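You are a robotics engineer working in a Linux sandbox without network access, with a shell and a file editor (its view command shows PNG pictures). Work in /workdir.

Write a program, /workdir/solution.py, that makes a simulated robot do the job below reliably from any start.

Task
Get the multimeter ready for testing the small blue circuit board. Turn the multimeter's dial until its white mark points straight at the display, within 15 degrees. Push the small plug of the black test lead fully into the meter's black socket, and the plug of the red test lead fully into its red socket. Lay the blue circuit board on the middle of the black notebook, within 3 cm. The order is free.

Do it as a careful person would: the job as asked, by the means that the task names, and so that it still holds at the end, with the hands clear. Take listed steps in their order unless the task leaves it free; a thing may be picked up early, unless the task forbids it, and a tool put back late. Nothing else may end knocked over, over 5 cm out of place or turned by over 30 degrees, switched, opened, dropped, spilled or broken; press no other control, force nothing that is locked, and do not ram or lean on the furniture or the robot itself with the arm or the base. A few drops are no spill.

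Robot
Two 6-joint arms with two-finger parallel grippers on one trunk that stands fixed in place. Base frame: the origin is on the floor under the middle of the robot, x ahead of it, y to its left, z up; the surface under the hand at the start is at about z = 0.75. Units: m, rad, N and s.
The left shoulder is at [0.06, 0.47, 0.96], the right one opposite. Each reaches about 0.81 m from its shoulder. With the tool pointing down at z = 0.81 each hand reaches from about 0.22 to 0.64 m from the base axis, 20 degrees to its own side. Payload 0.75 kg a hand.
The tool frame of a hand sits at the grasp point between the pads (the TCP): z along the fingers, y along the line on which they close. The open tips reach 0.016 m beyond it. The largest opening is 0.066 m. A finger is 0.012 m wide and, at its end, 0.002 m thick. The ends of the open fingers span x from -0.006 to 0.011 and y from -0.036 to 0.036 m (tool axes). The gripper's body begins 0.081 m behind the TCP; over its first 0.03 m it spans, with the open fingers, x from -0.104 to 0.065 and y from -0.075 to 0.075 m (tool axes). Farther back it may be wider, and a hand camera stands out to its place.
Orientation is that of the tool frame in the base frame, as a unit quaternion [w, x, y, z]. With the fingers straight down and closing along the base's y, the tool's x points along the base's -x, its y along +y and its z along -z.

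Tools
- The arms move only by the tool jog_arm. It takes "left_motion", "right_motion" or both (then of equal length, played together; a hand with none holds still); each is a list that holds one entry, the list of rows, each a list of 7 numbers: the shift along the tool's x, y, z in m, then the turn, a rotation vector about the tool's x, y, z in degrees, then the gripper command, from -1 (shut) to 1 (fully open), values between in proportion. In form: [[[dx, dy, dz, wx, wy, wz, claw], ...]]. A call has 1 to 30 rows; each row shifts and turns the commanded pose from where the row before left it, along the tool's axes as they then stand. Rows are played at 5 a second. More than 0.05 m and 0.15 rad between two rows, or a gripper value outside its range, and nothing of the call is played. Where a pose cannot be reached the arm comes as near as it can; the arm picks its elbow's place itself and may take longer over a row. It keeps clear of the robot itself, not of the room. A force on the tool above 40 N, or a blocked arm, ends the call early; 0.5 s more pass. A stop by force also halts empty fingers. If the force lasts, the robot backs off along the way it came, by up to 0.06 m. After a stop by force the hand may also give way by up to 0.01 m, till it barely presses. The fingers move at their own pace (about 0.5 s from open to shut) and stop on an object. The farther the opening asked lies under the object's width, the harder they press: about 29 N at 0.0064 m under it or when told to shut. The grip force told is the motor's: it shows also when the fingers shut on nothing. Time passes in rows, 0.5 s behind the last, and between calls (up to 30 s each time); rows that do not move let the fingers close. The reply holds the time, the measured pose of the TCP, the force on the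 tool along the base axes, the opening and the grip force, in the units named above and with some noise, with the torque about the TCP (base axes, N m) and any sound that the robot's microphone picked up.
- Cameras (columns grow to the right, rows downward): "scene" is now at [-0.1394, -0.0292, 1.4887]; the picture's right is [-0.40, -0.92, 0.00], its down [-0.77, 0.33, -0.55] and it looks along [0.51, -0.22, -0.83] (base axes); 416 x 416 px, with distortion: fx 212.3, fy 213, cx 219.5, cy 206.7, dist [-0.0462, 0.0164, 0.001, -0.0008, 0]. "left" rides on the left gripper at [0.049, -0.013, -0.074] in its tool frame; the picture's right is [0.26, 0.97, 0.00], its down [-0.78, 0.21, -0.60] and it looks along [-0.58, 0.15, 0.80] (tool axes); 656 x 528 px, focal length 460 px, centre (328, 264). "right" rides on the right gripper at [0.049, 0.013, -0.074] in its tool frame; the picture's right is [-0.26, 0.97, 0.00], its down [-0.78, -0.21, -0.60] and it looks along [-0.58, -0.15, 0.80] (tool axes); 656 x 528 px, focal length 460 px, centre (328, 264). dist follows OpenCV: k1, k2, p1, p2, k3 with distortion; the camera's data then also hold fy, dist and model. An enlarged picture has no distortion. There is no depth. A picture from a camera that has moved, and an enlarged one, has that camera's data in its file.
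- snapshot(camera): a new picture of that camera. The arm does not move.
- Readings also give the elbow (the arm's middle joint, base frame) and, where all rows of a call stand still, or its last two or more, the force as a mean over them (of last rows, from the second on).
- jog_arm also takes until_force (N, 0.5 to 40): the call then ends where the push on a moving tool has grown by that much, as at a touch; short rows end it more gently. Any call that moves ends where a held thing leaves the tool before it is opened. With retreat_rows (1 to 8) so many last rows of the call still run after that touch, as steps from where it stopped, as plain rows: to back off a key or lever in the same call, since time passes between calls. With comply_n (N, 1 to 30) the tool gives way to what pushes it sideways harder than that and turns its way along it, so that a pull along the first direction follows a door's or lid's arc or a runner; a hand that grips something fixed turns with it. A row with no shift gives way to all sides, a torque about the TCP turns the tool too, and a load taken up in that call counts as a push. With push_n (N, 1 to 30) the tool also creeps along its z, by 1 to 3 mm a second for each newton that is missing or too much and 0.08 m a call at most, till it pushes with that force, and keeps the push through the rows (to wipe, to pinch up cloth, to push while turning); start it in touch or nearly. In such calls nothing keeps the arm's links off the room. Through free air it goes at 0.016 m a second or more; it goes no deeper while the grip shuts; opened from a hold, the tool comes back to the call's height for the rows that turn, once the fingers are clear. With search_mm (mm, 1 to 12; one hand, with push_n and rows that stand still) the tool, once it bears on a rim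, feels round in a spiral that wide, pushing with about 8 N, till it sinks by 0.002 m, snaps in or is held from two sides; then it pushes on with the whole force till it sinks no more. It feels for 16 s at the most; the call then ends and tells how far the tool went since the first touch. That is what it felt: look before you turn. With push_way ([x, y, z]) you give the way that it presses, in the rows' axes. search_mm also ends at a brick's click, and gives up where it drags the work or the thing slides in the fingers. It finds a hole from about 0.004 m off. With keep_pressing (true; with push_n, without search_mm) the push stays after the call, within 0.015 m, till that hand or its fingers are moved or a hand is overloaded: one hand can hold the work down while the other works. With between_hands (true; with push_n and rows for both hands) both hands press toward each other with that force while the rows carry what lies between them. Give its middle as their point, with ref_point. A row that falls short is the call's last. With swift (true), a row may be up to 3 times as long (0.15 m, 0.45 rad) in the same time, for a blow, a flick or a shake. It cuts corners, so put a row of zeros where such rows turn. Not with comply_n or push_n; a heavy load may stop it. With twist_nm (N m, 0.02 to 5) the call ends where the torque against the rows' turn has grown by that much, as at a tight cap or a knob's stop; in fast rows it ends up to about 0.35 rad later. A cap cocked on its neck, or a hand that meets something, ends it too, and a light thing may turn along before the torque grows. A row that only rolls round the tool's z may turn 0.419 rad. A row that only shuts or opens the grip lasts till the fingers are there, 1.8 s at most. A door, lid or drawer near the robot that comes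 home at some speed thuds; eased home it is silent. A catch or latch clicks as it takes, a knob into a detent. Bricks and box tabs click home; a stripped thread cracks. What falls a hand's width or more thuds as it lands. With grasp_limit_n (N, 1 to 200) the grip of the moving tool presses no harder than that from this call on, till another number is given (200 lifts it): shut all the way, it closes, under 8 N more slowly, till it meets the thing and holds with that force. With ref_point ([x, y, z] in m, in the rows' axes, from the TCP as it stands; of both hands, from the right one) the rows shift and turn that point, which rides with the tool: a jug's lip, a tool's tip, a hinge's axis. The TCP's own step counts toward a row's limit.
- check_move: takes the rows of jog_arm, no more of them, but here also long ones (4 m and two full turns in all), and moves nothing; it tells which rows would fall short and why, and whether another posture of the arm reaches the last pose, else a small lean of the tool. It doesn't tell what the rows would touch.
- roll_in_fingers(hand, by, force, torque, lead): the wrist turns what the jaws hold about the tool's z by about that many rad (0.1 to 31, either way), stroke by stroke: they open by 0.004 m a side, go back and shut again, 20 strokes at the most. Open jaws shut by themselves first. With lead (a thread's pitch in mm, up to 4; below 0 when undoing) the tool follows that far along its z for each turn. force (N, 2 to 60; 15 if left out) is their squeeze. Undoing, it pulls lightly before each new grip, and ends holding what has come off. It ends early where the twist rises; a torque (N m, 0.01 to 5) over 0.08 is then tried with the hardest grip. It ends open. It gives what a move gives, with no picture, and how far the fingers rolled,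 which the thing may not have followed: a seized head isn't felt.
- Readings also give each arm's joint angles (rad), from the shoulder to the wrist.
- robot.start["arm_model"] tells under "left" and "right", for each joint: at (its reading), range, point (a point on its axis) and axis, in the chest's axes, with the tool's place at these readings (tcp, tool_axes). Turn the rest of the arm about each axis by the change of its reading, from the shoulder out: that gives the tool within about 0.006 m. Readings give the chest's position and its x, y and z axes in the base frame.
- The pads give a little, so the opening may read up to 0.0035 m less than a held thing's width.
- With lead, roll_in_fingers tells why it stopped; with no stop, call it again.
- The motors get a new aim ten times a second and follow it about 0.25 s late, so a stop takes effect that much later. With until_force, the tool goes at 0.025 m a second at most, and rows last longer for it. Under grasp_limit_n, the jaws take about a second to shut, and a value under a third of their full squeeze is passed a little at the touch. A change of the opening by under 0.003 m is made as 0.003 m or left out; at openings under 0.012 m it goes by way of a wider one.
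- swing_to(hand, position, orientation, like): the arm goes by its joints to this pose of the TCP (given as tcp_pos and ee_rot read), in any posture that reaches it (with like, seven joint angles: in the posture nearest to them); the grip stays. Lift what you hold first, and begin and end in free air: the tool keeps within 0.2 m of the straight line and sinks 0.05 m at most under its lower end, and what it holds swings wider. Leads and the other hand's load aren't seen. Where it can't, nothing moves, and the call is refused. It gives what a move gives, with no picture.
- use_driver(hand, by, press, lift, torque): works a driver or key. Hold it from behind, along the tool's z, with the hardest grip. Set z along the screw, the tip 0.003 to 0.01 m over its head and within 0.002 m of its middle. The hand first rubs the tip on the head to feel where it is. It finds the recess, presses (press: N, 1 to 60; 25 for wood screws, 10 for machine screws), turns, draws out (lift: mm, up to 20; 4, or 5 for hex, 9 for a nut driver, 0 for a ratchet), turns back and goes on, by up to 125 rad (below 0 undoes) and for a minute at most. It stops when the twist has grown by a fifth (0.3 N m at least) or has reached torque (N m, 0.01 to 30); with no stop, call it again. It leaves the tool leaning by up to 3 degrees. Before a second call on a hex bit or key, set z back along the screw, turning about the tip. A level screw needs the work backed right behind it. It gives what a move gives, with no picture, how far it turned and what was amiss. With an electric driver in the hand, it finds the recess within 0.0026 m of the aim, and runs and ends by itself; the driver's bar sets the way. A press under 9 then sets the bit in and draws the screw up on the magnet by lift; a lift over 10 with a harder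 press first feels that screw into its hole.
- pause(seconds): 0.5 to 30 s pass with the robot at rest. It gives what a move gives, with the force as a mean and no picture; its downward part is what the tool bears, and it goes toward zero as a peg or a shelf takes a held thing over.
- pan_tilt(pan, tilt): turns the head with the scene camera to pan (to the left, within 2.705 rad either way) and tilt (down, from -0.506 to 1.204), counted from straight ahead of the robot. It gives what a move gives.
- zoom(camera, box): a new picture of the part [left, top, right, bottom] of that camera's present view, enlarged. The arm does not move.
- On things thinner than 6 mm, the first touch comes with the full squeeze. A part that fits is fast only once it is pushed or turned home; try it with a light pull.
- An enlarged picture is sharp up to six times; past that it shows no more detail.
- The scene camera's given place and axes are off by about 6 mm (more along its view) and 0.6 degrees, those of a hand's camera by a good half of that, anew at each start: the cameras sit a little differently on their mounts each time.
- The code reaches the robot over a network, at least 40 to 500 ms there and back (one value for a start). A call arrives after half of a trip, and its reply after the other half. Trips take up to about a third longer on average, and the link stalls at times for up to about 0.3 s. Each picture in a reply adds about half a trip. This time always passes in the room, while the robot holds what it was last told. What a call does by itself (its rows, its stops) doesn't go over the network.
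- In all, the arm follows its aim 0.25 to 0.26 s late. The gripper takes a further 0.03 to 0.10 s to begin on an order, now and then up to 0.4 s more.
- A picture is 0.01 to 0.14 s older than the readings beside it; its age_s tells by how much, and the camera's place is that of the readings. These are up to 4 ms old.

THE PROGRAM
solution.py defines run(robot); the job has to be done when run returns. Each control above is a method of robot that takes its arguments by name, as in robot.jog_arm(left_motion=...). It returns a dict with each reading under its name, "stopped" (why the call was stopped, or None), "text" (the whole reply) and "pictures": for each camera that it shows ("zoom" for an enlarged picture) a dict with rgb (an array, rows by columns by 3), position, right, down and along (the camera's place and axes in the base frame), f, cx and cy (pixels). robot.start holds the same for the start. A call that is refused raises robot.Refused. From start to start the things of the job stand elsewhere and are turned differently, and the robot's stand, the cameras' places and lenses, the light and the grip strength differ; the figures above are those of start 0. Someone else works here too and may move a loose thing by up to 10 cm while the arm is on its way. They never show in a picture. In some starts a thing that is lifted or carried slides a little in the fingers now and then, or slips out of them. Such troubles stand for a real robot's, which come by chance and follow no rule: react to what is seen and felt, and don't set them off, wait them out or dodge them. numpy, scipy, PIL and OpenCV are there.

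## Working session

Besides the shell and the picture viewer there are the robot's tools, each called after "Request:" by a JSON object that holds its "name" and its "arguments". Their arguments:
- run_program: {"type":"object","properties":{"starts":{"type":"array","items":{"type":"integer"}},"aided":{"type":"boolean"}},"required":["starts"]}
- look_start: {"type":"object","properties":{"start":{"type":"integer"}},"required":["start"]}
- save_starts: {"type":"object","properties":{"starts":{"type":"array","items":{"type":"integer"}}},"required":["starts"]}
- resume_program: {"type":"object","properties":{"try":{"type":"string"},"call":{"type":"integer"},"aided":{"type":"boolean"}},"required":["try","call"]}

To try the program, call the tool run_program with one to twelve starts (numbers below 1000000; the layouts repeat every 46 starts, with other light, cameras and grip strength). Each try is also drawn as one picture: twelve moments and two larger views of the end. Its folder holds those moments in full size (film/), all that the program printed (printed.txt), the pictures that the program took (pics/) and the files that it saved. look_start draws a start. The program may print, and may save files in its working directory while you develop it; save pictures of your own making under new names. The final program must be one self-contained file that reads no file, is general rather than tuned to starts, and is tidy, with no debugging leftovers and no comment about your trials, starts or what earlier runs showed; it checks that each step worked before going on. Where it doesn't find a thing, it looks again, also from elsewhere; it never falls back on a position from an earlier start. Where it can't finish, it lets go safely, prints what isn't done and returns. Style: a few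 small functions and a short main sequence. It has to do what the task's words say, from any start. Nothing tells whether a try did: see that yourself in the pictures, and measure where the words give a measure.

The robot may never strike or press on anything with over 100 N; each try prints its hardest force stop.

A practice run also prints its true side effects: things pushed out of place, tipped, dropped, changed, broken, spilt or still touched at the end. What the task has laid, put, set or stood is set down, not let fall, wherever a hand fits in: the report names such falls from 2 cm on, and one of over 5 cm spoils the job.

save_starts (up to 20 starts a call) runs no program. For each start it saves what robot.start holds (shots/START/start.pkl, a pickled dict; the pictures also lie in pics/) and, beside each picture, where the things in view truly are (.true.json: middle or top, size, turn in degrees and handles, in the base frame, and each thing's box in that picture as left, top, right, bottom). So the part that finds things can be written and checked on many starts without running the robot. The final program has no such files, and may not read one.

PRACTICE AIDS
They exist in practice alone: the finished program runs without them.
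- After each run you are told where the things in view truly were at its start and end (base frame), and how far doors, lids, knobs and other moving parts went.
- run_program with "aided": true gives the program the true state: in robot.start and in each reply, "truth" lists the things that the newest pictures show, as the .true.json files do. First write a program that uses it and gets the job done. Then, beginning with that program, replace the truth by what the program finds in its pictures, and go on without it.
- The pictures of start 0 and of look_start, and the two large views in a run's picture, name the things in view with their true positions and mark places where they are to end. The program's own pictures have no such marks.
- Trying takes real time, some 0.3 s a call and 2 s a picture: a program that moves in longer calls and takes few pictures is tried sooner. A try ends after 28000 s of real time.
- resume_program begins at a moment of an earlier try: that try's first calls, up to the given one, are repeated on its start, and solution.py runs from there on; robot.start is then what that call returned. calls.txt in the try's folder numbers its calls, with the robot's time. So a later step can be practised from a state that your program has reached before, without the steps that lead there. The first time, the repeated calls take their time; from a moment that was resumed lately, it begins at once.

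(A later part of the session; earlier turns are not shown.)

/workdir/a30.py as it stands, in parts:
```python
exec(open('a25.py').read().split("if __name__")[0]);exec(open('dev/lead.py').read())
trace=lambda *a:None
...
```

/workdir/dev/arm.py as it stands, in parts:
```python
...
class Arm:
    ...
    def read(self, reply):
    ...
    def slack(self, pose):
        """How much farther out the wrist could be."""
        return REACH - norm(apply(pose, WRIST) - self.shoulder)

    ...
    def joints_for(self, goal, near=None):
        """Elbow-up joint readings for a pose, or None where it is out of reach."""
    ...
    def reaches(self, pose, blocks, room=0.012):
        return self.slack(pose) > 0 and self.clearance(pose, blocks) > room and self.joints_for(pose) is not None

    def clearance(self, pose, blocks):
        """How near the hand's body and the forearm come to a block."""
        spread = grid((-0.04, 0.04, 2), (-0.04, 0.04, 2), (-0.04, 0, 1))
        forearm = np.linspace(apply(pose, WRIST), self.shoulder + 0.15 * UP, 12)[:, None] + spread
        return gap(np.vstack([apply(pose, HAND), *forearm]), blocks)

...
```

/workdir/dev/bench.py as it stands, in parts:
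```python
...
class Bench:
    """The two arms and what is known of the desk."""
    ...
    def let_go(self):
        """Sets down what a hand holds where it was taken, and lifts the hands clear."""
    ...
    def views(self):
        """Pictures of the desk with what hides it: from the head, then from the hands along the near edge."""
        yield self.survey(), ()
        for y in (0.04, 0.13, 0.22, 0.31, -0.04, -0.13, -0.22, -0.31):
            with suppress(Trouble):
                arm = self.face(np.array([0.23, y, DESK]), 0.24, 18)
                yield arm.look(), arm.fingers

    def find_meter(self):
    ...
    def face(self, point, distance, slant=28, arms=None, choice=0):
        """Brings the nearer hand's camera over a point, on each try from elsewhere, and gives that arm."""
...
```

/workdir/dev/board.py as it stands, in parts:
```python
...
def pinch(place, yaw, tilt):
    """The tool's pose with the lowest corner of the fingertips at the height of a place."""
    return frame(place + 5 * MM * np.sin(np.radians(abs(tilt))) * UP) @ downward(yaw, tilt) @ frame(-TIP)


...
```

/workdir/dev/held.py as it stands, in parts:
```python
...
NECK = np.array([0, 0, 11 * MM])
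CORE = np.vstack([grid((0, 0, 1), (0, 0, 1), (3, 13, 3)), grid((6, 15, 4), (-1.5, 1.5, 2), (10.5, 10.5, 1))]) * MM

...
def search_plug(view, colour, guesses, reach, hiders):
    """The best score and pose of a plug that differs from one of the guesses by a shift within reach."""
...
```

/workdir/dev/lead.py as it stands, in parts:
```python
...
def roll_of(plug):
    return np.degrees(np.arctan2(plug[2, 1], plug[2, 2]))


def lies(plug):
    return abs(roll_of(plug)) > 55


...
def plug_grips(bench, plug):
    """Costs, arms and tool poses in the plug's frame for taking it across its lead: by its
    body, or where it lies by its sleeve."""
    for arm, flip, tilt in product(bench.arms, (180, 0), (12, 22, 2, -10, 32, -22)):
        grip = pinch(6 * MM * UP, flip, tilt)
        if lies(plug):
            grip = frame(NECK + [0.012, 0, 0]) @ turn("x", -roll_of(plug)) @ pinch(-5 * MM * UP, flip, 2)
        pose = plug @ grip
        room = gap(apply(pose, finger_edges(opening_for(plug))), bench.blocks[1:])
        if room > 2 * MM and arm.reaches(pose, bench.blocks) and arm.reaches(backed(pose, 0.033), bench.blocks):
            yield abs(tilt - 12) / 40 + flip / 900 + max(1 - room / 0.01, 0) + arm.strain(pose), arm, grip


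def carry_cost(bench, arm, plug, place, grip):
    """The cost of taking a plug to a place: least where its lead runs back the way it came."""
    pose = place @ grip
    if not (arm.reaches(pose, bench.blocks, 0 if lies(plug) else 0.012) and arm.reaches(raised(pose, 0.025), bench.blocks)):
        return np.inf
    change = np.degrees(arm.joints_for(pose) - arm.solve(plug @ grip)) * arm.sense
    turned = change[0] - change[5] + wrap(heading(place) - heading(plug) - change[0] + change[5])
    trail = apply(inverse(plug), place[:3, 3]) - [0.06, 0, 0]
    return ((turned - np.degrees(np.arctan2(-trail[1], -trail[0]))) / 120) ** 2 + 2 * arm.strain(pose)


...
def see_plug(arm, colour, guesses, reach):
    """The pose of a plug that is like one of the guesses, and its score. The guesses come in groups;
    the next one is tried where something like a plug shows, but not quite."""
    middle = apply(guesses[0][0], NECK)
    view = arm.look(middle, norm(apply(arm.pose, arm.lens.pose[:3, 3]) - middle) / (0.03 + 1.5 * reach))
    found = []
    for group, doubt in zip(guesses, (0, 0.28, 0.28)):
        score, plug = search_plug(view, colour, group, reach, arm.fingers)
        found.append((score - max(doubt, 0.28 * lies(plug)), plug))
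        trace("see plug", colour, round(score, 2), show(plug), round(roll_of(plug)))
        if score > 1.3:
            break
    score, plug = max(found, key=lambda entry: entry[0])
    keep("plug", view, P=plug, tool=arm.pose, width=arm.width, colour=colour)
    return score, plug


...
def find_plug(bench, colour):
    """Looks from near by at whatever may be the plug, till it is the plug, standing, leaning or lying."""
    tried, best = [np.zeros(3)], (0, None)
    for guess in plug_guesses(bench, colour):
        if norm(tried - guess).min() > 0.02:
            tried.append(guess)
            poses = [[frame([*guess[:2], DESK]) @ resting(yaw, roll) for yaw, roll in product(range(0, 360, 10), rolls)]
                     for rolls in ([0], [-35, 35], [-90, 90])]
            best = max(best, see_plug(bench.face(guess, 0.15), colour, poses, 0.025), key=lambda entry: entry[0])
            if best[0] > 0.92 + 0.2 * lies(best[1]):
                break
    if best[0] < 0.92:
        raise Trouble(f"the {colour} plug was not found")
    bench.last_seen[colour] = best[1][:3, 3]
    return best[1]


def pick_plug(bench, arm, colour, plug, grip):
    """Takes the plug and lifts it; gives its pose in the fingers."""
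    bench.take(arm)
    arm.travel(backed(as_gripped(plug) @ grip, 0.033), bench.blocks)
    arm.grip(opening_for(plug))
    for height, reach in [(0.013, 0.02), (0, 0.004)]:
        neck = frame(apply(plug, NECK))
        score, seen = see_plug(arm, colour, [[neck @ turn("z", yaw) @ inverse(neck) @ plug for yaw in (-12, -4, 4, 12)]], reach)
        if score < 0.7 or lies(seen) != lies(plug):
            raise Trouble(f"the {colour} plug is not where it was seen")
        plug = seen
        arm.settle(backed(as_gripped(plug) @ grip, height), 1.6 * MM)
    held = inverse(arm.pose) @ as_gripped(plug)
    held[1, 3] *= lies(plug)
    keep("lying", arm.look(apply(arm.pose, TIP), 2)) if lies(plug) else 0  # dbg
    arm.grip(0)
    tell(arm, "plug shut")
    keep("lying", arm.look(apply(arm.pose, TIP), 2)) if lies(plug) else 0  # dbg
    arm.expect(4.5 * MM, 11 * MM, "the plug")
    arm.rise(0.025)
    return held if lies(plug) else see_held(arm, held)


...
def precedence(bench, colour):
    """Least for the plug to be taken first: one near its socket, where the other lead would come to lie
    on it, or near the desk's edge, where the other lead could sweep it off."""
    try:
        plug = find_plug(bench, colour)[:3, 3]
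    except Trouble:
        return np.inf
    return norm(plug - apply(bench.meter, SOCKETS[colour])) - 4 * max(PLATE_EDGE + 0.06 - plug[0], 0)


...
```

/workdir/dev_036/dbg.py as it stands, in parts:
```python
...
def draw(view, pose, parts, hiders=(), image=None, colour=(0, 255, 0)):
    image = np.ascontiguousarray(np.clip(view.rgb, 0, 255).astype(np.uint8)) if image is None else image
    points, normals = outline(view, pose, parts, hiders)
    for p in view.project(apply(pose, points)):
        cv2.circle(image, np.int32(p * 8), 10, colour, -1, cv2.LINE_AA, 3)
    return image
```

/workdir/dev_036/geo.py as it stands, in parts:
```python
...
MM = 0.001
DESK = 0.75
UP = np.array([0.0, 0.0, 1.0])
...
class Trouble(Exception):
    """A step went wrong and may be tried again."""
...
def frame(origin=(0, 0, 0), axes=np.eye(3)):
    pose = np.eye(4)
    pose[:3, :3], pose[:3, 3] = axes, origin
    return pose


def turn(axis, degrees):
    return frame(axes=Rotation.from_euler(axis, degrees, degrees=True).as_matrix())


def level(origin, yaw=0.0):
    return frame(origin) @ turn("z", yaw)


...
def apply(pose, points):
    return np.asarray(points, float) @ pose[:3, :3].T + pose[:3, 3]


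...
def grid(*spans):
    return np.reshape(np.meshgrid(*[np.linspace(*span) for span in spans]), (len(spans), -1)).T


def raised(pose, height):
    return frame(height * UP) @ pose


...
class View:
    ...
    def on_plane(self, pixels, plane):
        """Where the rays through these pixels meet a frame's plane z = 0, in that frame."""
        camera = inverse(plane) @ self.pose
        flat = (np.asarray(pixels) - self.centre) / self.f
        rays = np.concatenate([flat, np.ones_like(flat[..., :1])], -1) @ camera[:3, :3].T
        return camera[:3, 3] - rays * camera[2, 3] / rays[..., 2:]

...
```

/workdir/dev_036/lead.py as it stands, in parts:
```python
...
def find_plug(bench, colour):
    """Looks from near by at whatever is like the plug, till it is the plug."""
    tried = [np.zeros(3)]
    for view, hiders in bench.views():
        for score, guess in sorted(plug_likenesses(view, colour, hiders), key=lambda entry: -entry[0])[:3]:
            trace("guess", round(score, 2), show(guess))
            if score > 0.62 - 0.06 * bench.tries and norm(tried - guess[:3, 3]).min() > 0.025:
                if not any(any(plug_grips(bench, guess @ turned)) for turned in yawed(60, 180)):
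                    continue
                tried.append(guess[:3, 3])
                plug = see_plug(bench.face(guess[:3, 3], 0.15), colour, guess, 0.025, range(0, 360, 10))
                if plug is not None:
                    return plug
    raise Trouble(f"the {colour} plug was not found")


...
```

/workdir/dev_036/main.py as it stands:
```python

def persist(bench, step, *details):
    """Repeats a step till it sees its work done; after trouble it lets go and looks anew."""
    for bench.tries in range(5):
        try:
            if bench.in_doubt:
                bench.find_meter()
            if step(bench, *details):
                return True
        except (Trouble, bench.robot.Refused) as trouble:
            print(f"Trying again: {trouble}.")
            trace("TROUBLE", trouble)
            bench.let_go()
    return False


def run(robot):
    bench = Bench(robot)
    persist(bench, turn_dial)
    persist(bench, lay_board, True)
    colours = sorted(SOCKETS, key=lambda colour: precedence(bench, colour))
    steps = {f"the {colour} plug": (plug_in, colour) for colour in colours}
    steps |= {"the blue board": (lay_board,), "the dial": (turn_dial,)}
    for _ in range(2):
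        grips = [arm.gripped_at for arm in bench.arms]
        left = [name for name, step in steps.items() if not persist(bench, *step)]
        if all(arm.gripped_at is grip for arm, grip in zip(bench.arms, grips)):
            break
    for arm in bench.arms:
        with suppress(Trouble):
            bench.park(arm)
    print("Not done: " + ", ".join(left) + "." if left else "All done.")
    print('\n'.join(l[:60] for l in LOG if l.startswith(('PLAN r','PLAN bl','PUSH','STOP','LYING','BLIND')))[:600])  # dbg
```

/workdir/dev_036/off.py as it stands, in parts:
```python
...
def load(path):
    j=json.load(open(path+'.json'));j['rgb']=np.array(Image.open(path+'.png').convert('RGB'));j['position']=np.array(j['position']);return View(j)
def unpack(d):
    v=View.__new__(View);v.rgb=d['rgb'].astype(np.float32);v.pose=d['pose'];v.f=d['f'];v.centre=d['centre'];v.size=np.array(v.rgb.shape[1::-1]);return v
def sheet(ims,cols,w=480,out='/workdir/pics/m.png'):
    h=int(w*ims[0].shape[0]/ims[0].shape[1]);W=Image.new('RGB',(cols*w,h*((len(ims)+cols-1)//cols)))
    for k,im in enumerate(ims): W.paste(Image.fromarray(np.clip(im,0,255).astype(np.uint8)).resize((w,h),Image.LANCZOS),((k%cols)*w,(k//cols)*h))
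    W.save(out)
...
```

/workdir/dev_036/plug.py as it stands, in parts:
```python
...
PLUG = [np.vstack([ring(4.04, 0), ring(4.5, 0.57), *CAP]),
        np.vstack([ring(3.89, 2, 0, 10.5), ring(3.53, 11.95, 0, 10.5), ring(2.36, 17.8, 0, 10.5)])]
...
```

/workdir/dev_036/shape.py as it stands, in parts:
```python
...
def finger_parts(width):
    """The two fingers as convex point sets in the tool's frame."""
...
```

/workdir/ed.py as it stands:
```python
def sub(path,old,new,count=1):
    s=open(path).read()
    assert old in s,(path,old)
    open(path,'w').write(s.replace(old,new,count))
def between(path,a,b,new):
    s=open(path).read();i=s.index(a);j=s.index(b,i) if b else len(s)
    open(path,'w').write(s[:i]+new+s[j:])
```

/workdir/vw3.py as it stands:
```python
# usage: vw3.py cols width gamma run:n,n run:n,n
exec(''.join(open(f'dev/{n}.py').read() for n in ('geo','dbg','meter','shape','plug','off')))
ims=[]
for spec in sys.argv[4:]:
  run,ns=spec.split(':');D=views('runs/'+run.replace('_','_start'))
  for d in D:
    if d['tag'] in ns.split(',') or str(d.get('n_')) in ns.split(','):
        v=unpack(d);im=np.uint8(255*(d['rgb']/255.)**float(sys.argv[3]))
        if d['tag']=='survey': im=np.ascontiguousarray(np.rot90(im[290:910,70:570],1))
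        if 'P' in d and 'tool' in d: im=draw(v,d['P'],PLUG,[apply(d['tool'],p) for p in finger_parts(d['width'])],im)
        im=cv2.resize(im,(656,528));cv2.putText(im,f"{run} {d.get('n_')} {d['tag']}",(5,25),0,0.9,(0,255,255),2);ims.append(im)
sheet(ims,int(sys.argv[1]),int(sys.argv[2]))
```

```bash
cd /workdir; for s in 3 12 7; do echo == $s; grep 'see plug\|TROUBLE\|PLAN\|plug shut\|keep.*plug' runs/039_start$s/log.txt | cut -c1-130 | tail -n +8 | head -36; done
```

```text
== 3
keep 9 plug
see plug red 1.84 [219.8  85.4 751.3] yaw 85.9 z [0.003 0.022 1.   ] 0
keep 10 plug
plug shut None [222.2  84.9 776.3] yaw -96.6 z [-0.162  0.199 -0.967] [ 2.8 -3.2  7.3] [0.2, 0.06, 0.0] 0.0076 31.3 []
TROUBLE a place is out of the left arm's reach
see plug black 1.62 [ 403.5 -112.3  749.9] yaw -86.3 z [0.011 0.008 1.   ] -1
keep 18 plug
see plug black 1.8 [ 404.8 -108.5  749.7] yaw -85.9 z [ 0.001 -0.001  1.   ] 0
keep 19 plug
see plug black 1.89 [ 404.3 -108.3  750.1] yaw -85.8 z [ 0.    -0.002  1.   ] 0
keep 20 plug
plug shut None [ 404.8 -107.9  772.3] yaw 94.2 z [ 0.007 -0.208 -0.978] [7.4 8.6 6. ] [-0.21, 0.21, -0.12] 0.0076 31.0 []
see plug black 0.48 [ 332.  -143.8  749.2] yaw -111.5 z [ 0.012 -0.012  1.   ] -1
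see plug black 0.81 [ 340.7 -149.5  753.1] yaw -117.6 z [-0.694  0.476  0.54 ] 57
see plug black 0.59 [ 320.9 -152.3  754.2] yaw -102.8 z [-0.975  0.221  0.011] 89
keep 22 plug
see plug black 0.52 [ 290.2 -274.2  749.5] yaw 104.5 z [ 0.037 -0.174  0.984] 0
see plug black 0.52 [ 280.  -275.8  752.8] yaw 76.8 z [ 0.647 -0.061  0.76 ] 40
see plug black 0.73 [ 278.9 -257.3  753.5] yaw -91.0 z [ 0.985 -0.004  0.172] -80
keep 24 plug
see plug black 0.52 [ 288.9 -221.2  748.7] yaw 89.8 z [-0.054  0.152  0.987] -3
see plug black 0.38 [ 297.2 -217.1  755.1] yaw -101.6 z [-0.684  0.181  0.707] 45
see plug black 0.88 [ 299.3 -218.6  754.2] yaw 90.5 z [-1.    -0.011 -0.025] -91
keep 25 plug
TROUBLE the black plug was not found
== 12
see plug red 1.29 [417.6 143.1 751.4] yaw -92.8 z [-0.01  -0.129  0.992] 0
see plug red 1.29 [417.6 143.1 751.5] yaw -92.7 z [-0.009 -0.13   0.991] 0
see plug red 0.68 [429.6 127.8 754.8] yaw 97.1 z [-0.987 -0.112 -0.114] -97
keep 11 plug
see plug black 1.75 [ 395.4 -112.   750.6] yaw -127.1 z [-0.026 -0.037  0.999] 0
keep 17 plug
see plug black 1.83 [ 396.  -110.6  751.1] yaw -127.1 z [-0.01 -0.01  1.  ] 0
keep 18 plug
see plug black 1.86 [ 396.1 -110.5  751.3] yaw -127.1 z [-0.009 -0.014  1.   ] 0
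keep 19 plug
plug shut None [ 397.3 -110.5  773.7] yaw 52.9 z [-0.118 -0.155 -0.981] [3.8 5.3 6.4] [-0.22, 0.23, -0.01] 0.0077 32.5 []
see plug black 0.49 [ 327.7 -127.9  751.8] yaw 166.4 z [ 0.162 -0.096  0.982] -3
see plug black 0.56 [ 320.8 -117.4  751.8] yaw -31.2 z [-0.304 -0.572  0.762] 40
see plug black 1.1 [ 316.2 -127.3  757.1] yaw -23.6 z [ 0.391  0.916 -0.093] -95
keep 21 plug
see plug black 0.56 [ 349.2 -269.7  750.4] yaw 100.2 z [-0.318 -0.053  0.947] -19
see plug black 0.57 [ 349.3 -269.7  750.6] yaw 100.3 z [-0.326 -0.056  0.944] -19
see plug black 0.53 [ 332.8 -250.9  752.5] yaw 89.6 z [0.99  0.004 0.139] 82
keep 23 plug
TROUBLE the black plug was not found
== 7
see plug red 0.46 [346.7  85.3 751. ] yaw 98.2 z [0.047 0.033 0.998] 3
see plug red 0.55 [353.9  89.2 752.2] yaw 105.5 z [-0.511 -0.294  0.808] -35
see plug red 1.41 [344.8  81.9 754.4] yaw 130.2 z [0.764 0.644 0.031] 88
keep 11 plug
see plug red 0.47 [347.9  87.9 748.1] yaw 107.8 z [-0.04  -0.212  0.976] -6
see plug red 0.86 [346.3  82.1 750.6] yaw 128.9 z [0.585 0.602 0.544] 56
see plug red 1.44 [345.   81.6 753.3] yaw 130.9 z [0.762 0.645 0.052] 87
keep 12 plug
PLAN red 0.2 left flip 178 tilt 0 swing LYING
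see plug red 1.37 [345.1  81.7 751.9] yaw 132.4 z [0.752 0.651 0.102] 84
keep 13 plug
see plug red 1.47 [346.3  81.3 750.1] yaw 136.4 z [0.734 0.664 0.142] 81
keep 14 plug
plug shut None [352.1  91.8 764. ] yaw 136.2 z [-0.325  0.301 -0.897] [-2.6  3.3  4.2] [0.19, 0.27, 0.02] 0.0059 32.8 []
TROUBLE there is no room for a plug
see plug black 1.82 [283.3  33.6 752.4] yaw 175.8 z [-0.116 -0.02   0.993] -2
keep 19 plug
see plug black 1.86 [285.9  30.4 752.2] yaw 176.0 z [-0.107 -0.01   0.994] -1
keep 20 plug
see plug black 1.97 [285.8  30.8 752. ] yaw 175.9 z [-0.107 -0.011  0.994] -1
keep 21 plug
plug shut None [282.9  31.4 774.2] yaw -4.4 z [-0.102  0.014 -0.995] [ 3.6 -5.7  6.1] [0.23, 0.25, 0.0] 0.0077 33.0 []
see plug black 1.49 [392.6 120.1 753.6] yaw 124.2 z [-0.635 -0.505  0.584] -54
keep 23 plug
```

```bash
cd /workdir; cat dev/off.py; cat > a50.py <<'EOF'
exec(''.join(open(f'dev/{n}.py').read() for n in ('geo','dbg','meter','shape','plug','held','arm','bench','dial','board','lead','off')))
import pickle
class R: start=pickle.load(open('shots/7/start.pkl','rb'))
b=Bench(R())
arm=b.arms[0]
print(arm.limits)
for place in ([0.35,0.1,0.75],[0.3,0.2,0.75],[0.42,0.0,0.75]):
  for flip in (0,180):
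    grip=frame(NECK+[0.012,0,0])@turn('x',-90)@pinch(-5*MM*UP,flip,2)
    out=[]
    for yaw in range(0,360,30):
        pose=level(place,yaw)@frame(0.04*UP)@turn('x',18)@grip
        q=arm.joints_for(pose)
        out.append(f"{yaw}:{arm.slack(pose):.2f},{arm.clearance(pose,b.blocks)*1e3:.0f},{'-' if q is None else 'ok'}")
    print(place,flip,' '.join(out))
EOF
python3 a50.py;  python3 vw3.py 4 420 0.7 039_3:22 039_12:21 039_7:12,14,15,16
```

```text
import pickle,glob,json,sys,time
from PIL import Image
np.set_printoptions(suppress=True,linewidth=200,precision=4)
def load(path):
    j=json.load(open(path+'.json'));j['rgb']=np.array(Image.open(path+'.png').convert('RGB'));j['position']=np.array(j['position']);return View(j)
def unpack(d):
    v=View.__new__(View);v.rgb=d['rgb'].astype(np.float32);v.pose=d['pose'];v.f=d['f'];v.centre=d['centre'];v.size=np.array(v.rgb.shape[1::-1]);return v
def sheet(ims,cols,w=480,out='/workdir/pics/m.png'):
    h=int(w*ims[0].shape[0]/ims[0].shape[1]);W=Image.new('RGB',(cols*w,h*((len(ims)+cols-1)//cols)))
    for k,im in enumerate(ims): W.paste(Image.fromarray(np.clip(im,0,255).astype(np.uint8)).resize((w,h),Image.LANCZOS),((k%cols)*w,(k//cols)*h))
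    W.save(out)
def views(run,name='views'):
    f=open(run+f'/{name}.pkl','rb');out=[]
    while True:
        try: d=pickle.load(f)
        except (EOFError,pickle.UnpicklingError): return out
        if isinstance(d,dict) and 'jpg' in d: d['rgb']=cv2.imdecode(d['jpg'],1)
        out+=d if isinstance(d,list) else [d]
class Fake:
    def __init__(s,n=1): s.start=pickle.load(open(f'/workdir/shots/{n}/start.pkl','rb'))
[[-3.0543  3.0543]
 [-1.8151  1.2217]
 [ 0.0349  3.1067]
 [-3.0543  3.0543]
 [-1.8326  2.1991]
 [-3.0543  3.0543]]
[0.35, 0.1, 0.75] 0 0:0.23,-3,ok 30:0.30,-3,- 60:0.28,-14,- 90:0.20,-16,- 120:0.10,-47,ok 150:0.01,-21,- 180:-0.05,-3,- 210:-0.08,-3,- 240:-0.08,-3,- 270:-0.03,-3,- 300:0.04,-3,ok 330:0.14,-3,ok
[0.35, 0.1, 0.75] 180 0:0.23,-3,- 30:0.29,-3,- 60:0.29,-35,ok 90:0.21,-16,ok 120:0.11,-26,ok 150:0.02,-3,- 180:-0.05,-3,- 210:-0.08,-3,- 240:-0.08,-3,- 270:-0.04,-3,- 300:0.03,-3,ok 330:0.13,-3,ok
[0.3, 0.2, 0.75] 0 0:0.32,-3,ok 30:0.39,-19,ok 60:0.39,-49,- 90:0.31,-49,- 120:0.21,-59,ok 150:0.12,-53,ok 180:0.06,-3,ok 210:0.03,-3,- 240:0.03,-3,- 270:0.06,-3,ok 300:0.13,-3,ok 330:0.22,-3,ok
[0.3, 0.2, 0.75] 180 0:0.31,-3,- 30:0.39,-47,- 60:0.39,-54,ok 90:0.32,-49,ok 120:0.22,-49,ok 150:0.13,-40,ok 180:0.06,-3,ok 210:0.03,-3,- 240:0.03,-3,- 270:0.06,-3,ok 300:0.12,-3,ok 330:0.21,-3,ok
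[0.42, 0.0, 0.75] 0 0:0.12,-3,ok 30:0.18,-3,- 60:0.17,-3,- 90:0.09,-3,- 120:-0.01,-3,- 150:-0.10,-3,- 180:-0.17,-3,- 210:-0.20,-3,- 240:-0.20,-3,- 270:-0.15,-3,- 300:-0.07,-3,- 330:0.03,-3,ok
[0.42, 0.0, 0.75] 180 0:0.12,-3,- 30:0.18,-3,- 60:0.17,-3,ok 90:0.10,-3,ok 120:-0.00,-3,- 150:-0.10,-3,- 180:-0.17,-3,- 210:-0.20,-3,- 240:-0.20,-3,- 270:-0.16,-3,- 300:-0.08,-3,- 330:0.02,-3,-
```

View /workdir/pics/m.png

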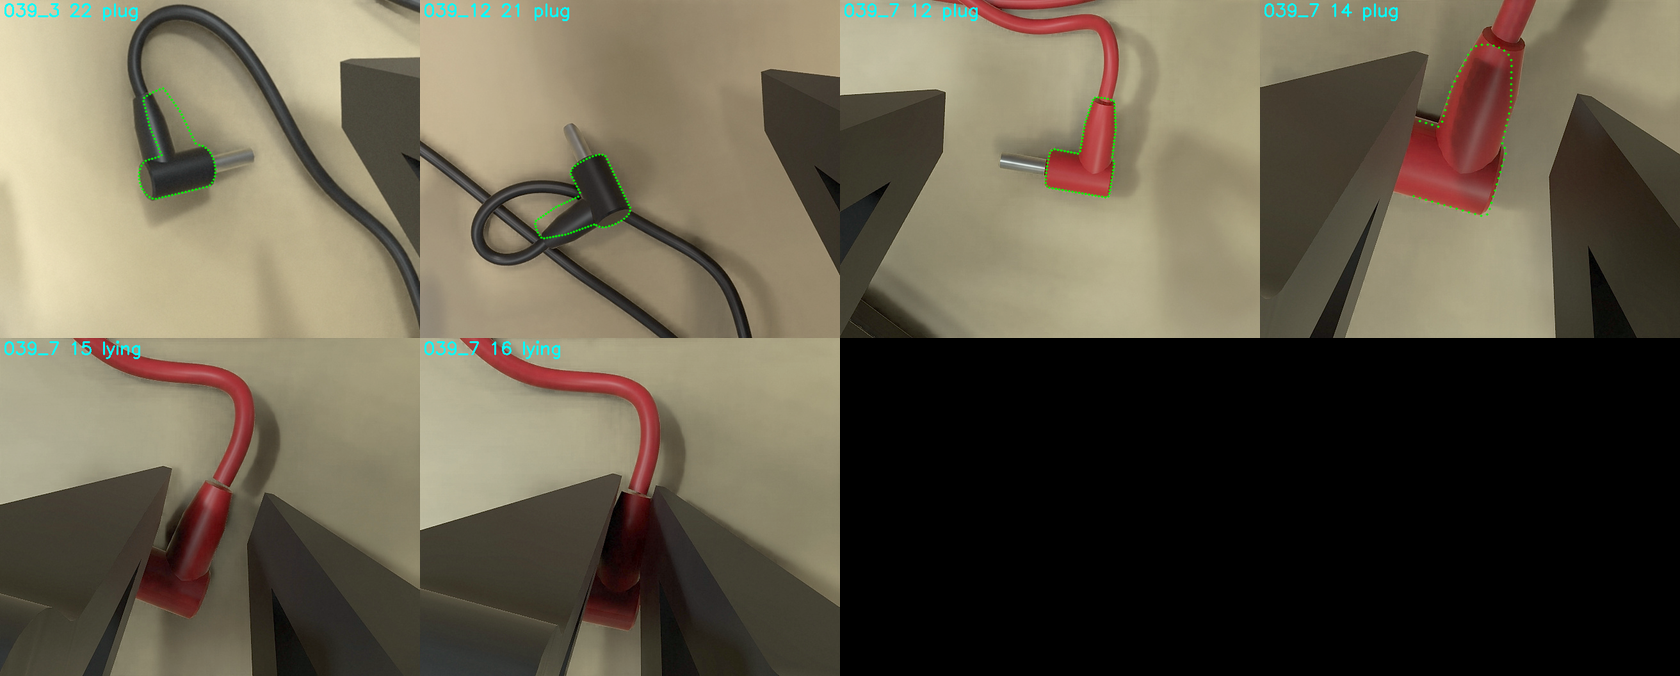

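```bash
cd /workdir; cat > a51.py <<'EOF'
exec(''.join(open(f'dev/{n}.py').read() for n in ('geo','dbg','meter','shape','plug','held','arm','bench','dial','board','lead','off')))
trace=lambda *a:None
def resting2(yaw, pitch, roll):
    pose = turn("z", yaw) @ turn("y", pitch) @ turn("x", roll)
    return frame(-apply(pose, NECK) * [1, 1, 0] - apply(pose, np.vstack(PLUG))[:, 2].min() * UP) @ pose
cases={'039_start3':[22,24,25],'039_start12':[21,23],'039_start7':[11,23],'038_start7':[11,13,18],'038_start2':[11,14,25,26,28,29,36,39,40],'037_start8':[7,13]}
ims=[]
for run,ns in cases.items():
    for d in views('runs/'+run):
        if d['n_'] in ns and d['tag']=='plug':
            v=unpack(d);mid=v.on_plane(v.size/2,frame([0,0,DESK+0.011]))
            hid=[apply(d['tool'],p) for p in finger_parts(d['width'])]
            out=[];t=time.time()
            for pitches,rolls in (([0],[0]),([-22,22],[0]),([0,-22],[-35,35]),([0,-22],[-65,65]),([0,-22],[-90,90])):
                g=[frame([*mid[:2],DESK])@resting2(y,p,r) for y,p,r in product(range(0,360,10),pitches,rolls)]
                out.append(search_plug(v,d['colour'],g,0.025,hid))
            s,P=max(out,key=lambda e:e[0])
            print(run,d['n_'],[round(o[0],2) for o in out],round(roll_of(P)),round(np.degrees(np.arcsin(P[2,0]))),round(time.time()-t,1),flush=True)
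            im=draw(v,P,PLUG);cv2.putText(im,f"{run} {d['n_']} {s:.2f}",(5,25),0,0.8,(0,255,255),2);ims.append(im)
sheet(ims,6,300)
EOF
python3 a51.py
```

```text
039_start3 22 [np.float64(0.65), np.float64(0.85), np.float64(0.87), np.float64(1.53), np.float64(0.59)] -69 -13 27.4
039_start3 24 [np.float64(0.52), np.float64(0.51), np.float64(0.51), np.float64(0.76), np.float64(0.71)] -80 1 26.8
039_start3 25 [np.float64(0.52), np.float64(0.63), np.float64(0.38), np.float64(0.79), np.float64(0.86)] -91 0 26.0
039_start12 21 [np.float64(0.46), np.float64(0.48), np.float64(0.86), np.float64(1.54), np.float64(1.24)] -59 -12 23.5
039_start12 23 [np.float64(0.56), np.float64(0.48), np.float64(0.55), np.float64(0.63), np.float64(0.81)] -81 2 24.6
039_start7 11 [np.float64(0.67), np.float64(0.59), np.float64(0.74), np.float64(1.44), np.float64(1.49)] 88 17 24.1
039_start7 23 [np.float64(1.46), np.float64(0.94), np.float64(1.85), np.float64(1.76), np.float64(0.78)] -59 11 25.8
038_start7 11 [np.float64(0.42), np.float64(0.63), np.float64(0.67), np.float64(0.79), np.float64(1.39)] 87 12 26.5
038_start7 13 [np.float64(0.55), np.float64(0.45), np.float64(1.08), np.float64(0.86), np.float64(0.41)] -49 28 27.9
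038_start7 18 [np.float64(0.43), np.float64(0.43), np.float64(0.52), np.float64(0.63), np.float64(0.89)] 83 22 26.2
038_start2 11 [np.float64(0.41), np.float64(0.5), np.float64(0.82), np.float64(0.75), np.float64(0.71)] -66 21 27.0
038_start2 14 [np.float64(0.54), np.float64(0.7), np.float64(0.57), np.float64(0.79), np.float64(0.54)] 59 -2 26.1
038_start2 25 [np.float64(0.62), np.float64(0.66), np.float64(0.57), np.float64(1.43), np.float64(1.32)] -84 -23 27.1
038_start2 26 [np.float64(0.71), np.float64(0.69), np.float64(0.58), np.float64(0.76), np.float64(1.21)] -83 0 25.1
038_start2 28 [np.float64(0.53), np.float64(0.48), np.float64(0.56), np.float64(0.92), np.float64(0.91)] -80 22 25.4
038_start2 29 [np.float64(0.55), np.float64(0.77), np.float64(0.41), np.float64(0.94), np.float64(0.94)] 81 18 25.0
038_start2 36 [np.float64(0.62), np.float64(0.66), np.float64(1.09), np.float64(0.98), np.float64(1.24)] -85 19 26.2
038_start2 39 [np.float64(0.51), np.float64(0.49), np.float64(0.55), np.float64(0.95), np.float64(0.89)] 80 18 27.1
038_start2 40 [np.float64(0.62), np.float64(0.7), np.float64(0.43), np.float64(0.93), np.float64(0.93)] 81 15 28.3
037_start8 7 [np.float64(1.04), np.float64(1.04), np.float64(0.77), np.float64(0.66), np.float64(0.72)] 0 0 28.1
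037_start8 13 [np.float64(0.74), np.float64(0.97), np.float64(1.57), np.float64(1.52), np.float64(0.78)] 62 -15 27.3
```

View /workdir/pics/m.png

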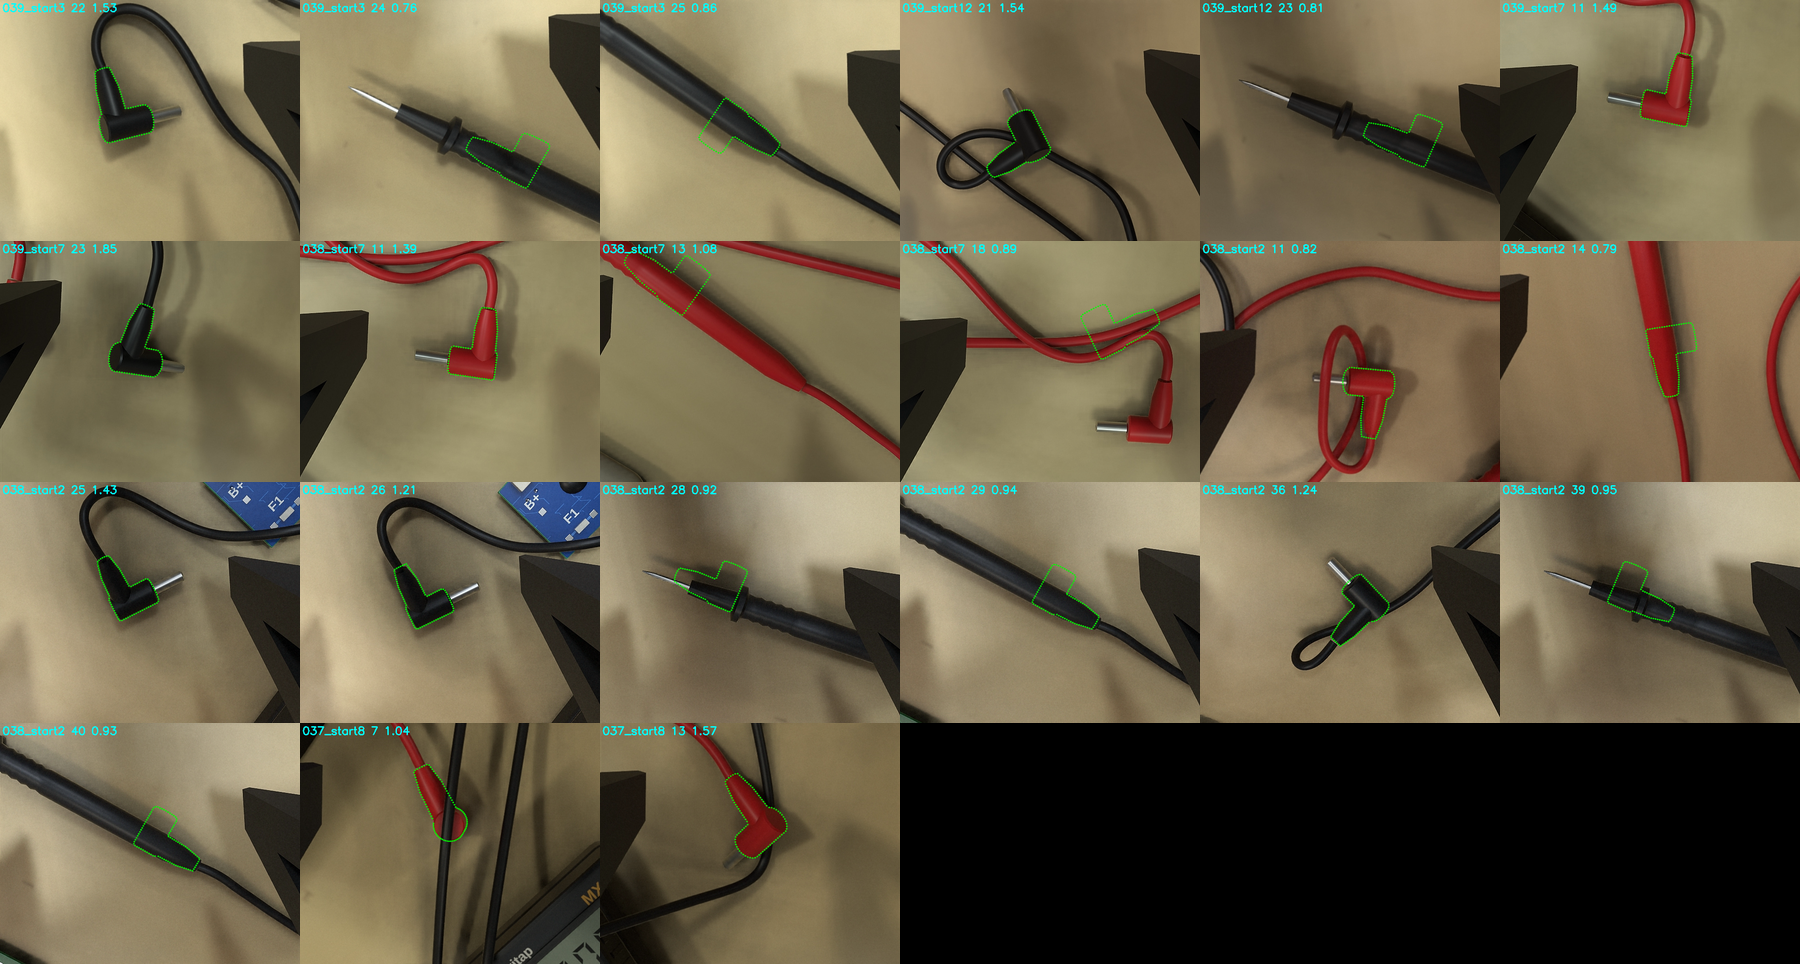

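```bash
cd /workdir; cat > /tmp/e.py <<'EOF'
from ed import *
p='dev/lead.py'
sub(p,'for rolls in ([0], [-35, 35], [-90, 90])]','for rolls in ([0], [-35, 35], [-65, 65], [-90, 90])]')
sub(p,'''    for group, doubt in zip(guesses, (0, 0.28, 0.28)):
''','''    for group in guesses:
''')
sub(p,'''found.append((score - max(doubt, 0.28 * lies(plug)), plug))''','''found.append((score - 0.2 * (abs(roll_of(plug)) > 20), plug))''')
sub(p,'''arm.reaches(pose, bench.blocks, 0 if lies(plug) else 0.012)''','''arm.reaches(pose, bench.blocks, -5 * MM if lies(plug) else 0.012)''')
sub(p,'''arm.reaches(raised(pose, 0.025), bench.blocks)):
        return np.inf''','''arm.reaches(raised(pose, 0.025), bench.blocks)):
        return np.inf''')
sub('dev/held.py','''grid((0, 0, 1), (0, 0, 1), (3, 13, 3))''','''grid((-2, 2, 3), (0, 0, 1), (2, 11, 4))''')
EOF
python3 /tmp/e.py; sed -i 's/for pitches,rolls in .*/for pitches,rolls in (([0],[0]),([0],[-35,35]),([0],[-65,65]),([0],[-90,90])):/; s/\[round(o\[0\],2) for o in out\]/[round(float(o[0]),2) for o in out]/' a51.py; python3 a51.py; ./mk.sh xlib.py e19.py
```

```text
039_start3 22 [0.68, 0.85, 1.56, 1.46] -69 -13 17.0
039_start3 24 [0.52, 0.5, 0.68, 0.67] -80 1 16.4
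039_start3 25 [0.52, 0.35, 0.5, 0.79] -91 0 16.9
039_start12 21 [0.53, 0.8, 1.57, 1.12] -59 -12 17.7
039_start12 23 [0.56, 0.56, 0.52, 0.77] -93 -2 17.4
039_start7 11 [0.49, 0.55, 1.44, 1.41] 88 -10 16.8
039_start7 23 [1.55, 1.93, 1.83, 0.85] -59 11 16.6
038_start7 11 [0.43, 0.59, 1.41, 1.39] 87 -1 18.2
038_start7 13 [0.55, 0.93, 0.75, 0.47] -55 4 17.8
038_start7 18 [0.33, 0.35, 0.5, 0.64] 93 0 17.8
038_start2 11 [0.46, 0.74, 0.74, 0.7] -63 12 16.4
038_start2 14 [0.54, 0.61, 0.7, 0.48] 59 -2 16.4
038_start2 25 [0.65, 0.83, 1.43, 1.32] -84 -23 16.0
038_start2 26 [0.72, 0.58, 1.25, 1.22] -83 -7 15.7
038_start2 28 [0.53, 0.53, 0.84, 0.87] 81 1 14.4
038_start2 29 [0.55, 0.46, 0.55, 0.91] -96 -1 15.7
038_start2 36 [0.6, 1.07, 0.95, 0.64] -40 3 16.9
038_start2 39 [0.51, 0.54, 0.58, 0.87] 80 3 15.3
038_start2 40 [0.62, 0.41, 0.8, 0.95] -96 -4 16.1
037_start8 7 [0.98, 0.98, 0.42, 0.57] 0 0 15.7
037_start8 13 [0.75, 1.57, 1.52, 1.19] 62 -15 16.0
```

```bash
cd /workdir; cat > /tmp/e.py <<'EOF'
from ed import *
p='dev/lead.py'
sub(p,'for rolls in ([0], [-35, 35], [-65, 65], [-90, 90])]','for rolls in ([0], [-35, 35], [-70, 70])]')
sub(p,'score - 0.2 * (abs(roll_of(plug)) > 20)','score - 0.25 * (abs(roll_of(plug)) > 20)')
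sub(p,'''            if best[0] > 0.92 + 0.2 * lies(best[1]):
                break
    if best[0] < 0.92:
        raise Trouble(f"the {colour} plug was not found")
    bench.last_seen[colour] = best[1][:3, 3]
    return best[1]
''','''            if score > 0.85:
                bench.last_seen[colour] = plug[:3, 3]
                return plug
    raise Trouble(f"the {colour} plug was not found")
''')
sub(p,'''best = max(best, see_plug(bench.face(guess, 0.15), colour, poses, 0.025), key=lambda entry: entry[0])''','''score, plug = see_plug(bench.face(guess, 0.15), colour, poses, 0.025)''')
sub(p,'''tried, best = [np.zeros(3)], (0, None)''','''tried = [np.zeros(3)]''')
sub(p,'if score < 0.7 or lies(seen) != lies(plug):','if score < 0.6 or lies(seen) != lies(plug):')
EOF
python3 /tmp/e.py; ./mk.sh xlib.py e19.py; grep -h "see plug" runs/03[56]_start*/log.txt | awk '{print $(NF-0)}' >/dev/null; grep -h "see plug" runs/03[56]_start*/log.txt | sed 's/see plug [a-z]* \(([^)]*) \)\?//' | awk '{printf "%.1f\n",$1}' | sort | uniq -c
```

```text
      5 0.1
      4 0.2
      8 0.3
     14 0.4
     34 0.5
     38 0.6
     20 0.7
     12 0.8
      7 0.9
      8 1.0
     16 1.1
      4 1.2
      5 1.3
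     12 1.4
     11 1.5
     31 1.6
     19 1.7
     13 1.8
     20 1.9
     10 2.0
     11 2.1
      7 2.2
      1 2.3
```

Request:
{"name": "run_program", "arguments": {"starts": [3,7,12], "aided": true}}

```text
start 3: the program ran to its end; ended at 288 s after 110 calls; force stops 0; side effects: none; picture: runs/040_start3/film.png
truly, at the start (base frame, m): range dial middle [0.28, -0.019, 0.78], turned to 45.0 degrees (shut 0.0, open 270.0); test lead plug middle [0.408, -0.117, 0.758], turned 94.0 degrees; multimeter middle [0.276, -0.019, 0.763], turned 95.0 degrees; salvaged circuit board middle [0.39, -0.036, 0.754], turned -16.0 degrees; notebook middle [0.56, -0.13, 0.756], turned -90.0 degrees; spare circuit board middle [0.37, -0.24, 0.754], turned -90.0 degrees; test probe middle [0.292, -0.26, 0.755], turned -89.0 degrees; glass fuse middle [0.492, -0.303, 0.757], turned -98.0 degrees; ruler middle [0.426, -0.36, 0.751], turned -90.0 degrees; blown fuse middle [0.532, -0.304, 0.757], turned -88.0 degrees; test lead middle [0.285, -0.018, 0.758]; glass fuse middle [0.572, -0.305, 0.757], turned -78.0 degrees; test probe middle [0.348, 0.19, 0.755], turned -90.0 degrees; parts tray middle [0.535, -0.37, 0.758], turned -92.0 degrees; test lead middle [0.285, 0.225, 0.753]; power resistor middle [0.53, -0.41, 0.758], turned -89.0 degrees
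truly, at the end (base frame, m): range dial middle [0.28, -0.019, 0.78], turned to 45.0 degrees (shut 0.0, open 270.0); test lead plug middle [0.348, -0.209, 0.76], turned 148.0 degrees; multimeter middle [0.276, -0.019, 0.763], turned 95.0 degrees; test lead plug middle [0.237, 0.095, 0.754], turned -84.0 degrees; salvaged circuit board middle [0.39, -0.036, 0.754], turned -16.0 degrees; notebook middle [0.56, -0.13, 0.756], turned -90.0 degrees; spare circuit board middle [0.37, -0.24, 0.754], turned -90.0 degrees; test probe middle [0.292, -0.26, 0.755], turned -88.0 degrees; test lead middle [0.298, -0.048, 0.759]; ruler middle [0.426, -0.36, 0.751], turned -90.0 degrees; glass fuse middle [0.492, -0.303, 0.757], turned -98.0 degrees; parts tray middle [0.535, -0.37, 0.758], turned -92.0 degrees; test lead middle [0.285, 0.225, 0.752]; steel parts dish middle [0.3, -0.48, 0.771], turned -90.0 degrees; test probe middle [0.348, 0.19, 0.755], turned -90.0 degrees; screw tray middle [0.525, 0.05, 0.756], turned -94.0 degrees
truly, parts that move: range dial turns from 0 (shut) to 270 (open) degrees: 45 at the start, 45 to 45 on the way, 45 at the end
a place is out of the left arm's reach
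black 0 roll -67 pitch -14
black 1 roll -29 pitch 13

start 7: the program ran to its end; ended at 252 s after 102 calls; force stops 0; side effects: none; picture: runs/040_start7/film.png
truly, at the start (base frame, m): range dial middle [0.364, -0.011, 0.78], turned to 45.0 degrees (shut 0.0, open 270.0); multimeter middle [0.36, -0.011, 0.763], turned 96.0 degrees; salvaged circuit board middle [0.307, -0.092, 0.754], turned -103.0 degrees; notebook middle [0.561, -0.112, 0.756], turned 84.0 degrees; test lead middle [0.297, 0.233, 0.754]; test probe middle [0.35, 0.24, 0.756], turned -90.0 degrees; small battery middle [0.479, 0.188, 0.759], turned -78.0 degrees; case screw middle [0.502, 0.107, 0.756], turned 50.0 degrees; test probe middle [0.292, -0.21, 0.755], turned -89.0 degrees; case screw middle [0.516, 0.097, 0.756], turned -50.0 degrees; spare circuit board middle [0.37, -0.19, 0.754], turned -90.0 degrees; small battery middle [0.461, 0.246, 0.759], turned -87.0 degrees; screw tray middle [0.525, 0.1, 0.756], turned -94.0 degrees; case screw middle [0.529, 0.106, 0.756], turned 5.0 degrees; small battery middle [0.524, 0.189, 0.759], turned -98.0 degrees; case screw middle [0.544, 0.094, 0.756], turned -10.0 degrees
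truly, at the end (base frame, m): range dial middle [0.364, -0.011, 0.78], turned to 45.0 degrees (shut 0.0, open 270.0); test lead plug middle [0.272, 0.062, 0.757], turned -177.0 degrees; multimeter middle [0.36, -0.011, 0.763], turned 96.0 degrees; test lead plug middle [0.365, 0.168, 0.755], turned -7.0 degrees; salvaged circuit board middle [0.307, -0.092, 0.754], turned -103.0 degrees; notebook middle [0.561, -0.112, 0.756], turned 84.0 degrees; test lead middle [0.19, 0.022, 0.71]; test lead middle [0.322, 0.234, 0.754]; test probe middle [0.348, 0.24, 0.755], turned -90.0 degrees; case screw middle [0.502, 0.107, 0.756], turned 50.0 degrees; small battery middle [0.479, 0.188, 0.759], turned -78.0 degrees; case screw middle [0.516, 0.097, 0.756], turned -50.0 degrees; small battery middle [0.461, 0.246, 0.759], turned -87.0 degrees; screw tray middle [0.525, 0.1, 0.756], turned -94.0 degrees; case screw middle [0.529, 0.106, 0.756], turned 5.0 degrees; steel parts dish middle [0.3, -0.43, 0.771], turned -90.0 degrees
truly, parts that move: range dial turns from 0 (shut) to 270 (open) degrees: 45 at the start, 45 to 45 on the way, 45 at the end; computer power button slides from 0 (shut) to 2 (open) mm: -0 at the start, -0 to -0 on the way, -0 at the end
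red 0 roll 88 pitch -1
red 1 roll 79 pitch -14
the red plug is out of reach
black 0 roll -1 pitch -2

start 12: the program ran to its end; ended at 244 s after 107 calls; force stops 0; side effects: none; picture: runs/040_start12/film.png
truly, at the start (base frame, m): range dial middle [0.442, -0.011, 0.78], turned to 45.0 degrees (shut 0.0, open 270.0); test lead plug middle [0.391, -0.122, 0.757], turned 53.0 degrees; multimeter middle [0.442, -0.007, 0.763], turned -1.0 degrees; test lead plug middle [0.297, 0.095, 0.757], turned 104.0 degrees; salvaged circuit board middle [0.435, -0.119, 0.754], turned 0.0 degrees; notebook middle [0.64, -0.118, 0.756], turned 94.0 degrees; test probe middle [0.342, -0.26, 0.755], turned -90.0 degrees; spare circuit board middle [0.42, -0.24, 0.754], turned -90.0 degrees; test lead middle [0.323, -0.005, 0.753]; test lead middle [0.351, 0.17, 0.752]; ruler middle [0.476, -0.36, 0.751], turned -90.0 degrees; glass fuse middle [0.542, -0.303, 0.757], turned -98.0 degrees; test probe middle [0.402, 0.19, 0.755], turned -90.0 degrees; blown fuse middle [0.582, -0.304, 0.757], turned -88.0 degrees; steel parts dish middle [0.35, -0.48, 0.771], turned -90.0 degrees; power resistor middle [0.536, -0.408, 0.758], turned -84.0 degrees
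truly, at the end (base frame, m): range dial middle [0.442, -0.011, 0.78], turned to 45.0 degrees (shut 0.0, open 270.0); test lead plug middle [0.323, -0.152, 0.759], turned -179.0 degrees; multimeter middle [0.442, -0.007, 0.763], turned -1.0 degrees; salvaged circuit board middle [0.435, -0.119, 0.754], turned 0.0 degrees; notebook middle [0.64, -0.118, 0.756], turned 94.0 degrees; test probe middle [0.342, -0.26, 0.755], turned -90.0 degrees; spare circuit board middle [0.42, -0.24, 0.754], turned -90.0 degrees; test lead middle [0.327, -0.014, 0.753]; ruler middle [0.476, -0.36, 0.751], turned -90.0 degrees; test lead middle [0.366, 0.179, 0.752]; test probe middle [0.402, 0.19, 0.755], turned -91.0 degrees; case screw middle [0.552, 0.057, 0.756], turned 50.0 degrees; case screw middle [0.566, 0.047, 0.756], turned -50.0 degrees; steel parts dish middle [0.35, -0.48, 0.771], turned -90.0 degrees; screw tray middle [0.575, 0.05, 0.756], turned -94.0 degrees; case screw middle [0.579, 0.056, 0.756], turned 5.0 degrees
truly, parts that move: range dial turns from 0 (shut) to 270 (open) degrees: 45 at the start, 45 to 45 on the way, 45 at the end
red 0 roll 0 pitch -7
black 0 roll -58 pitch -12
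black 1 roll 2 pitch 7
```

```bash
cd /workdir; cat > /tmp/e.py <<'EOF'
from ed import *
p='dev/lead.py'
sub(p,'pinch(-5 * MM * UP, flip, 2)','pinch(-5 * MM * UP, flip, tilt)')
sub(p,'''    try:
        plug = find_plug(bench, colour)[:3, 3]
    except Trouble:
        return np.inf
''','''    plug = find_plug(bench, colour)[:3, 3]
''')
p='dev/main.py'
between(p,'def persist','def run','''def attempt(bench, step, *details):
    """The result of a step. After trouble there is none: the hands let go, and the desk is in doubt."""
    try:
        if bench.in_doubt:
            bench.find_meter()
        return step(bench, *details)
    except (Trouble, bench.robot.Refused) as trouble:
        print(f"Trouble: {trouble}.")
        trace("TROUBLE", trouble)
        bench.let_go()
        return None


def persist(bench, step, *details):
    """Repeats a step till it sees its work done, and tells whether it did."""
    for bench.tries in range(6):
        if attempt(bench, step, *details):
            return True
    return False


''')
sub(p,'key=lambda colour: precedence(bench, colour))','key=lambda colour: attempt(bench, precedence, colour) or 1)')
EOF
python3 /tmp/e.py; ./mk.sh xlib.py main.py
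```

```text
(no output)
```

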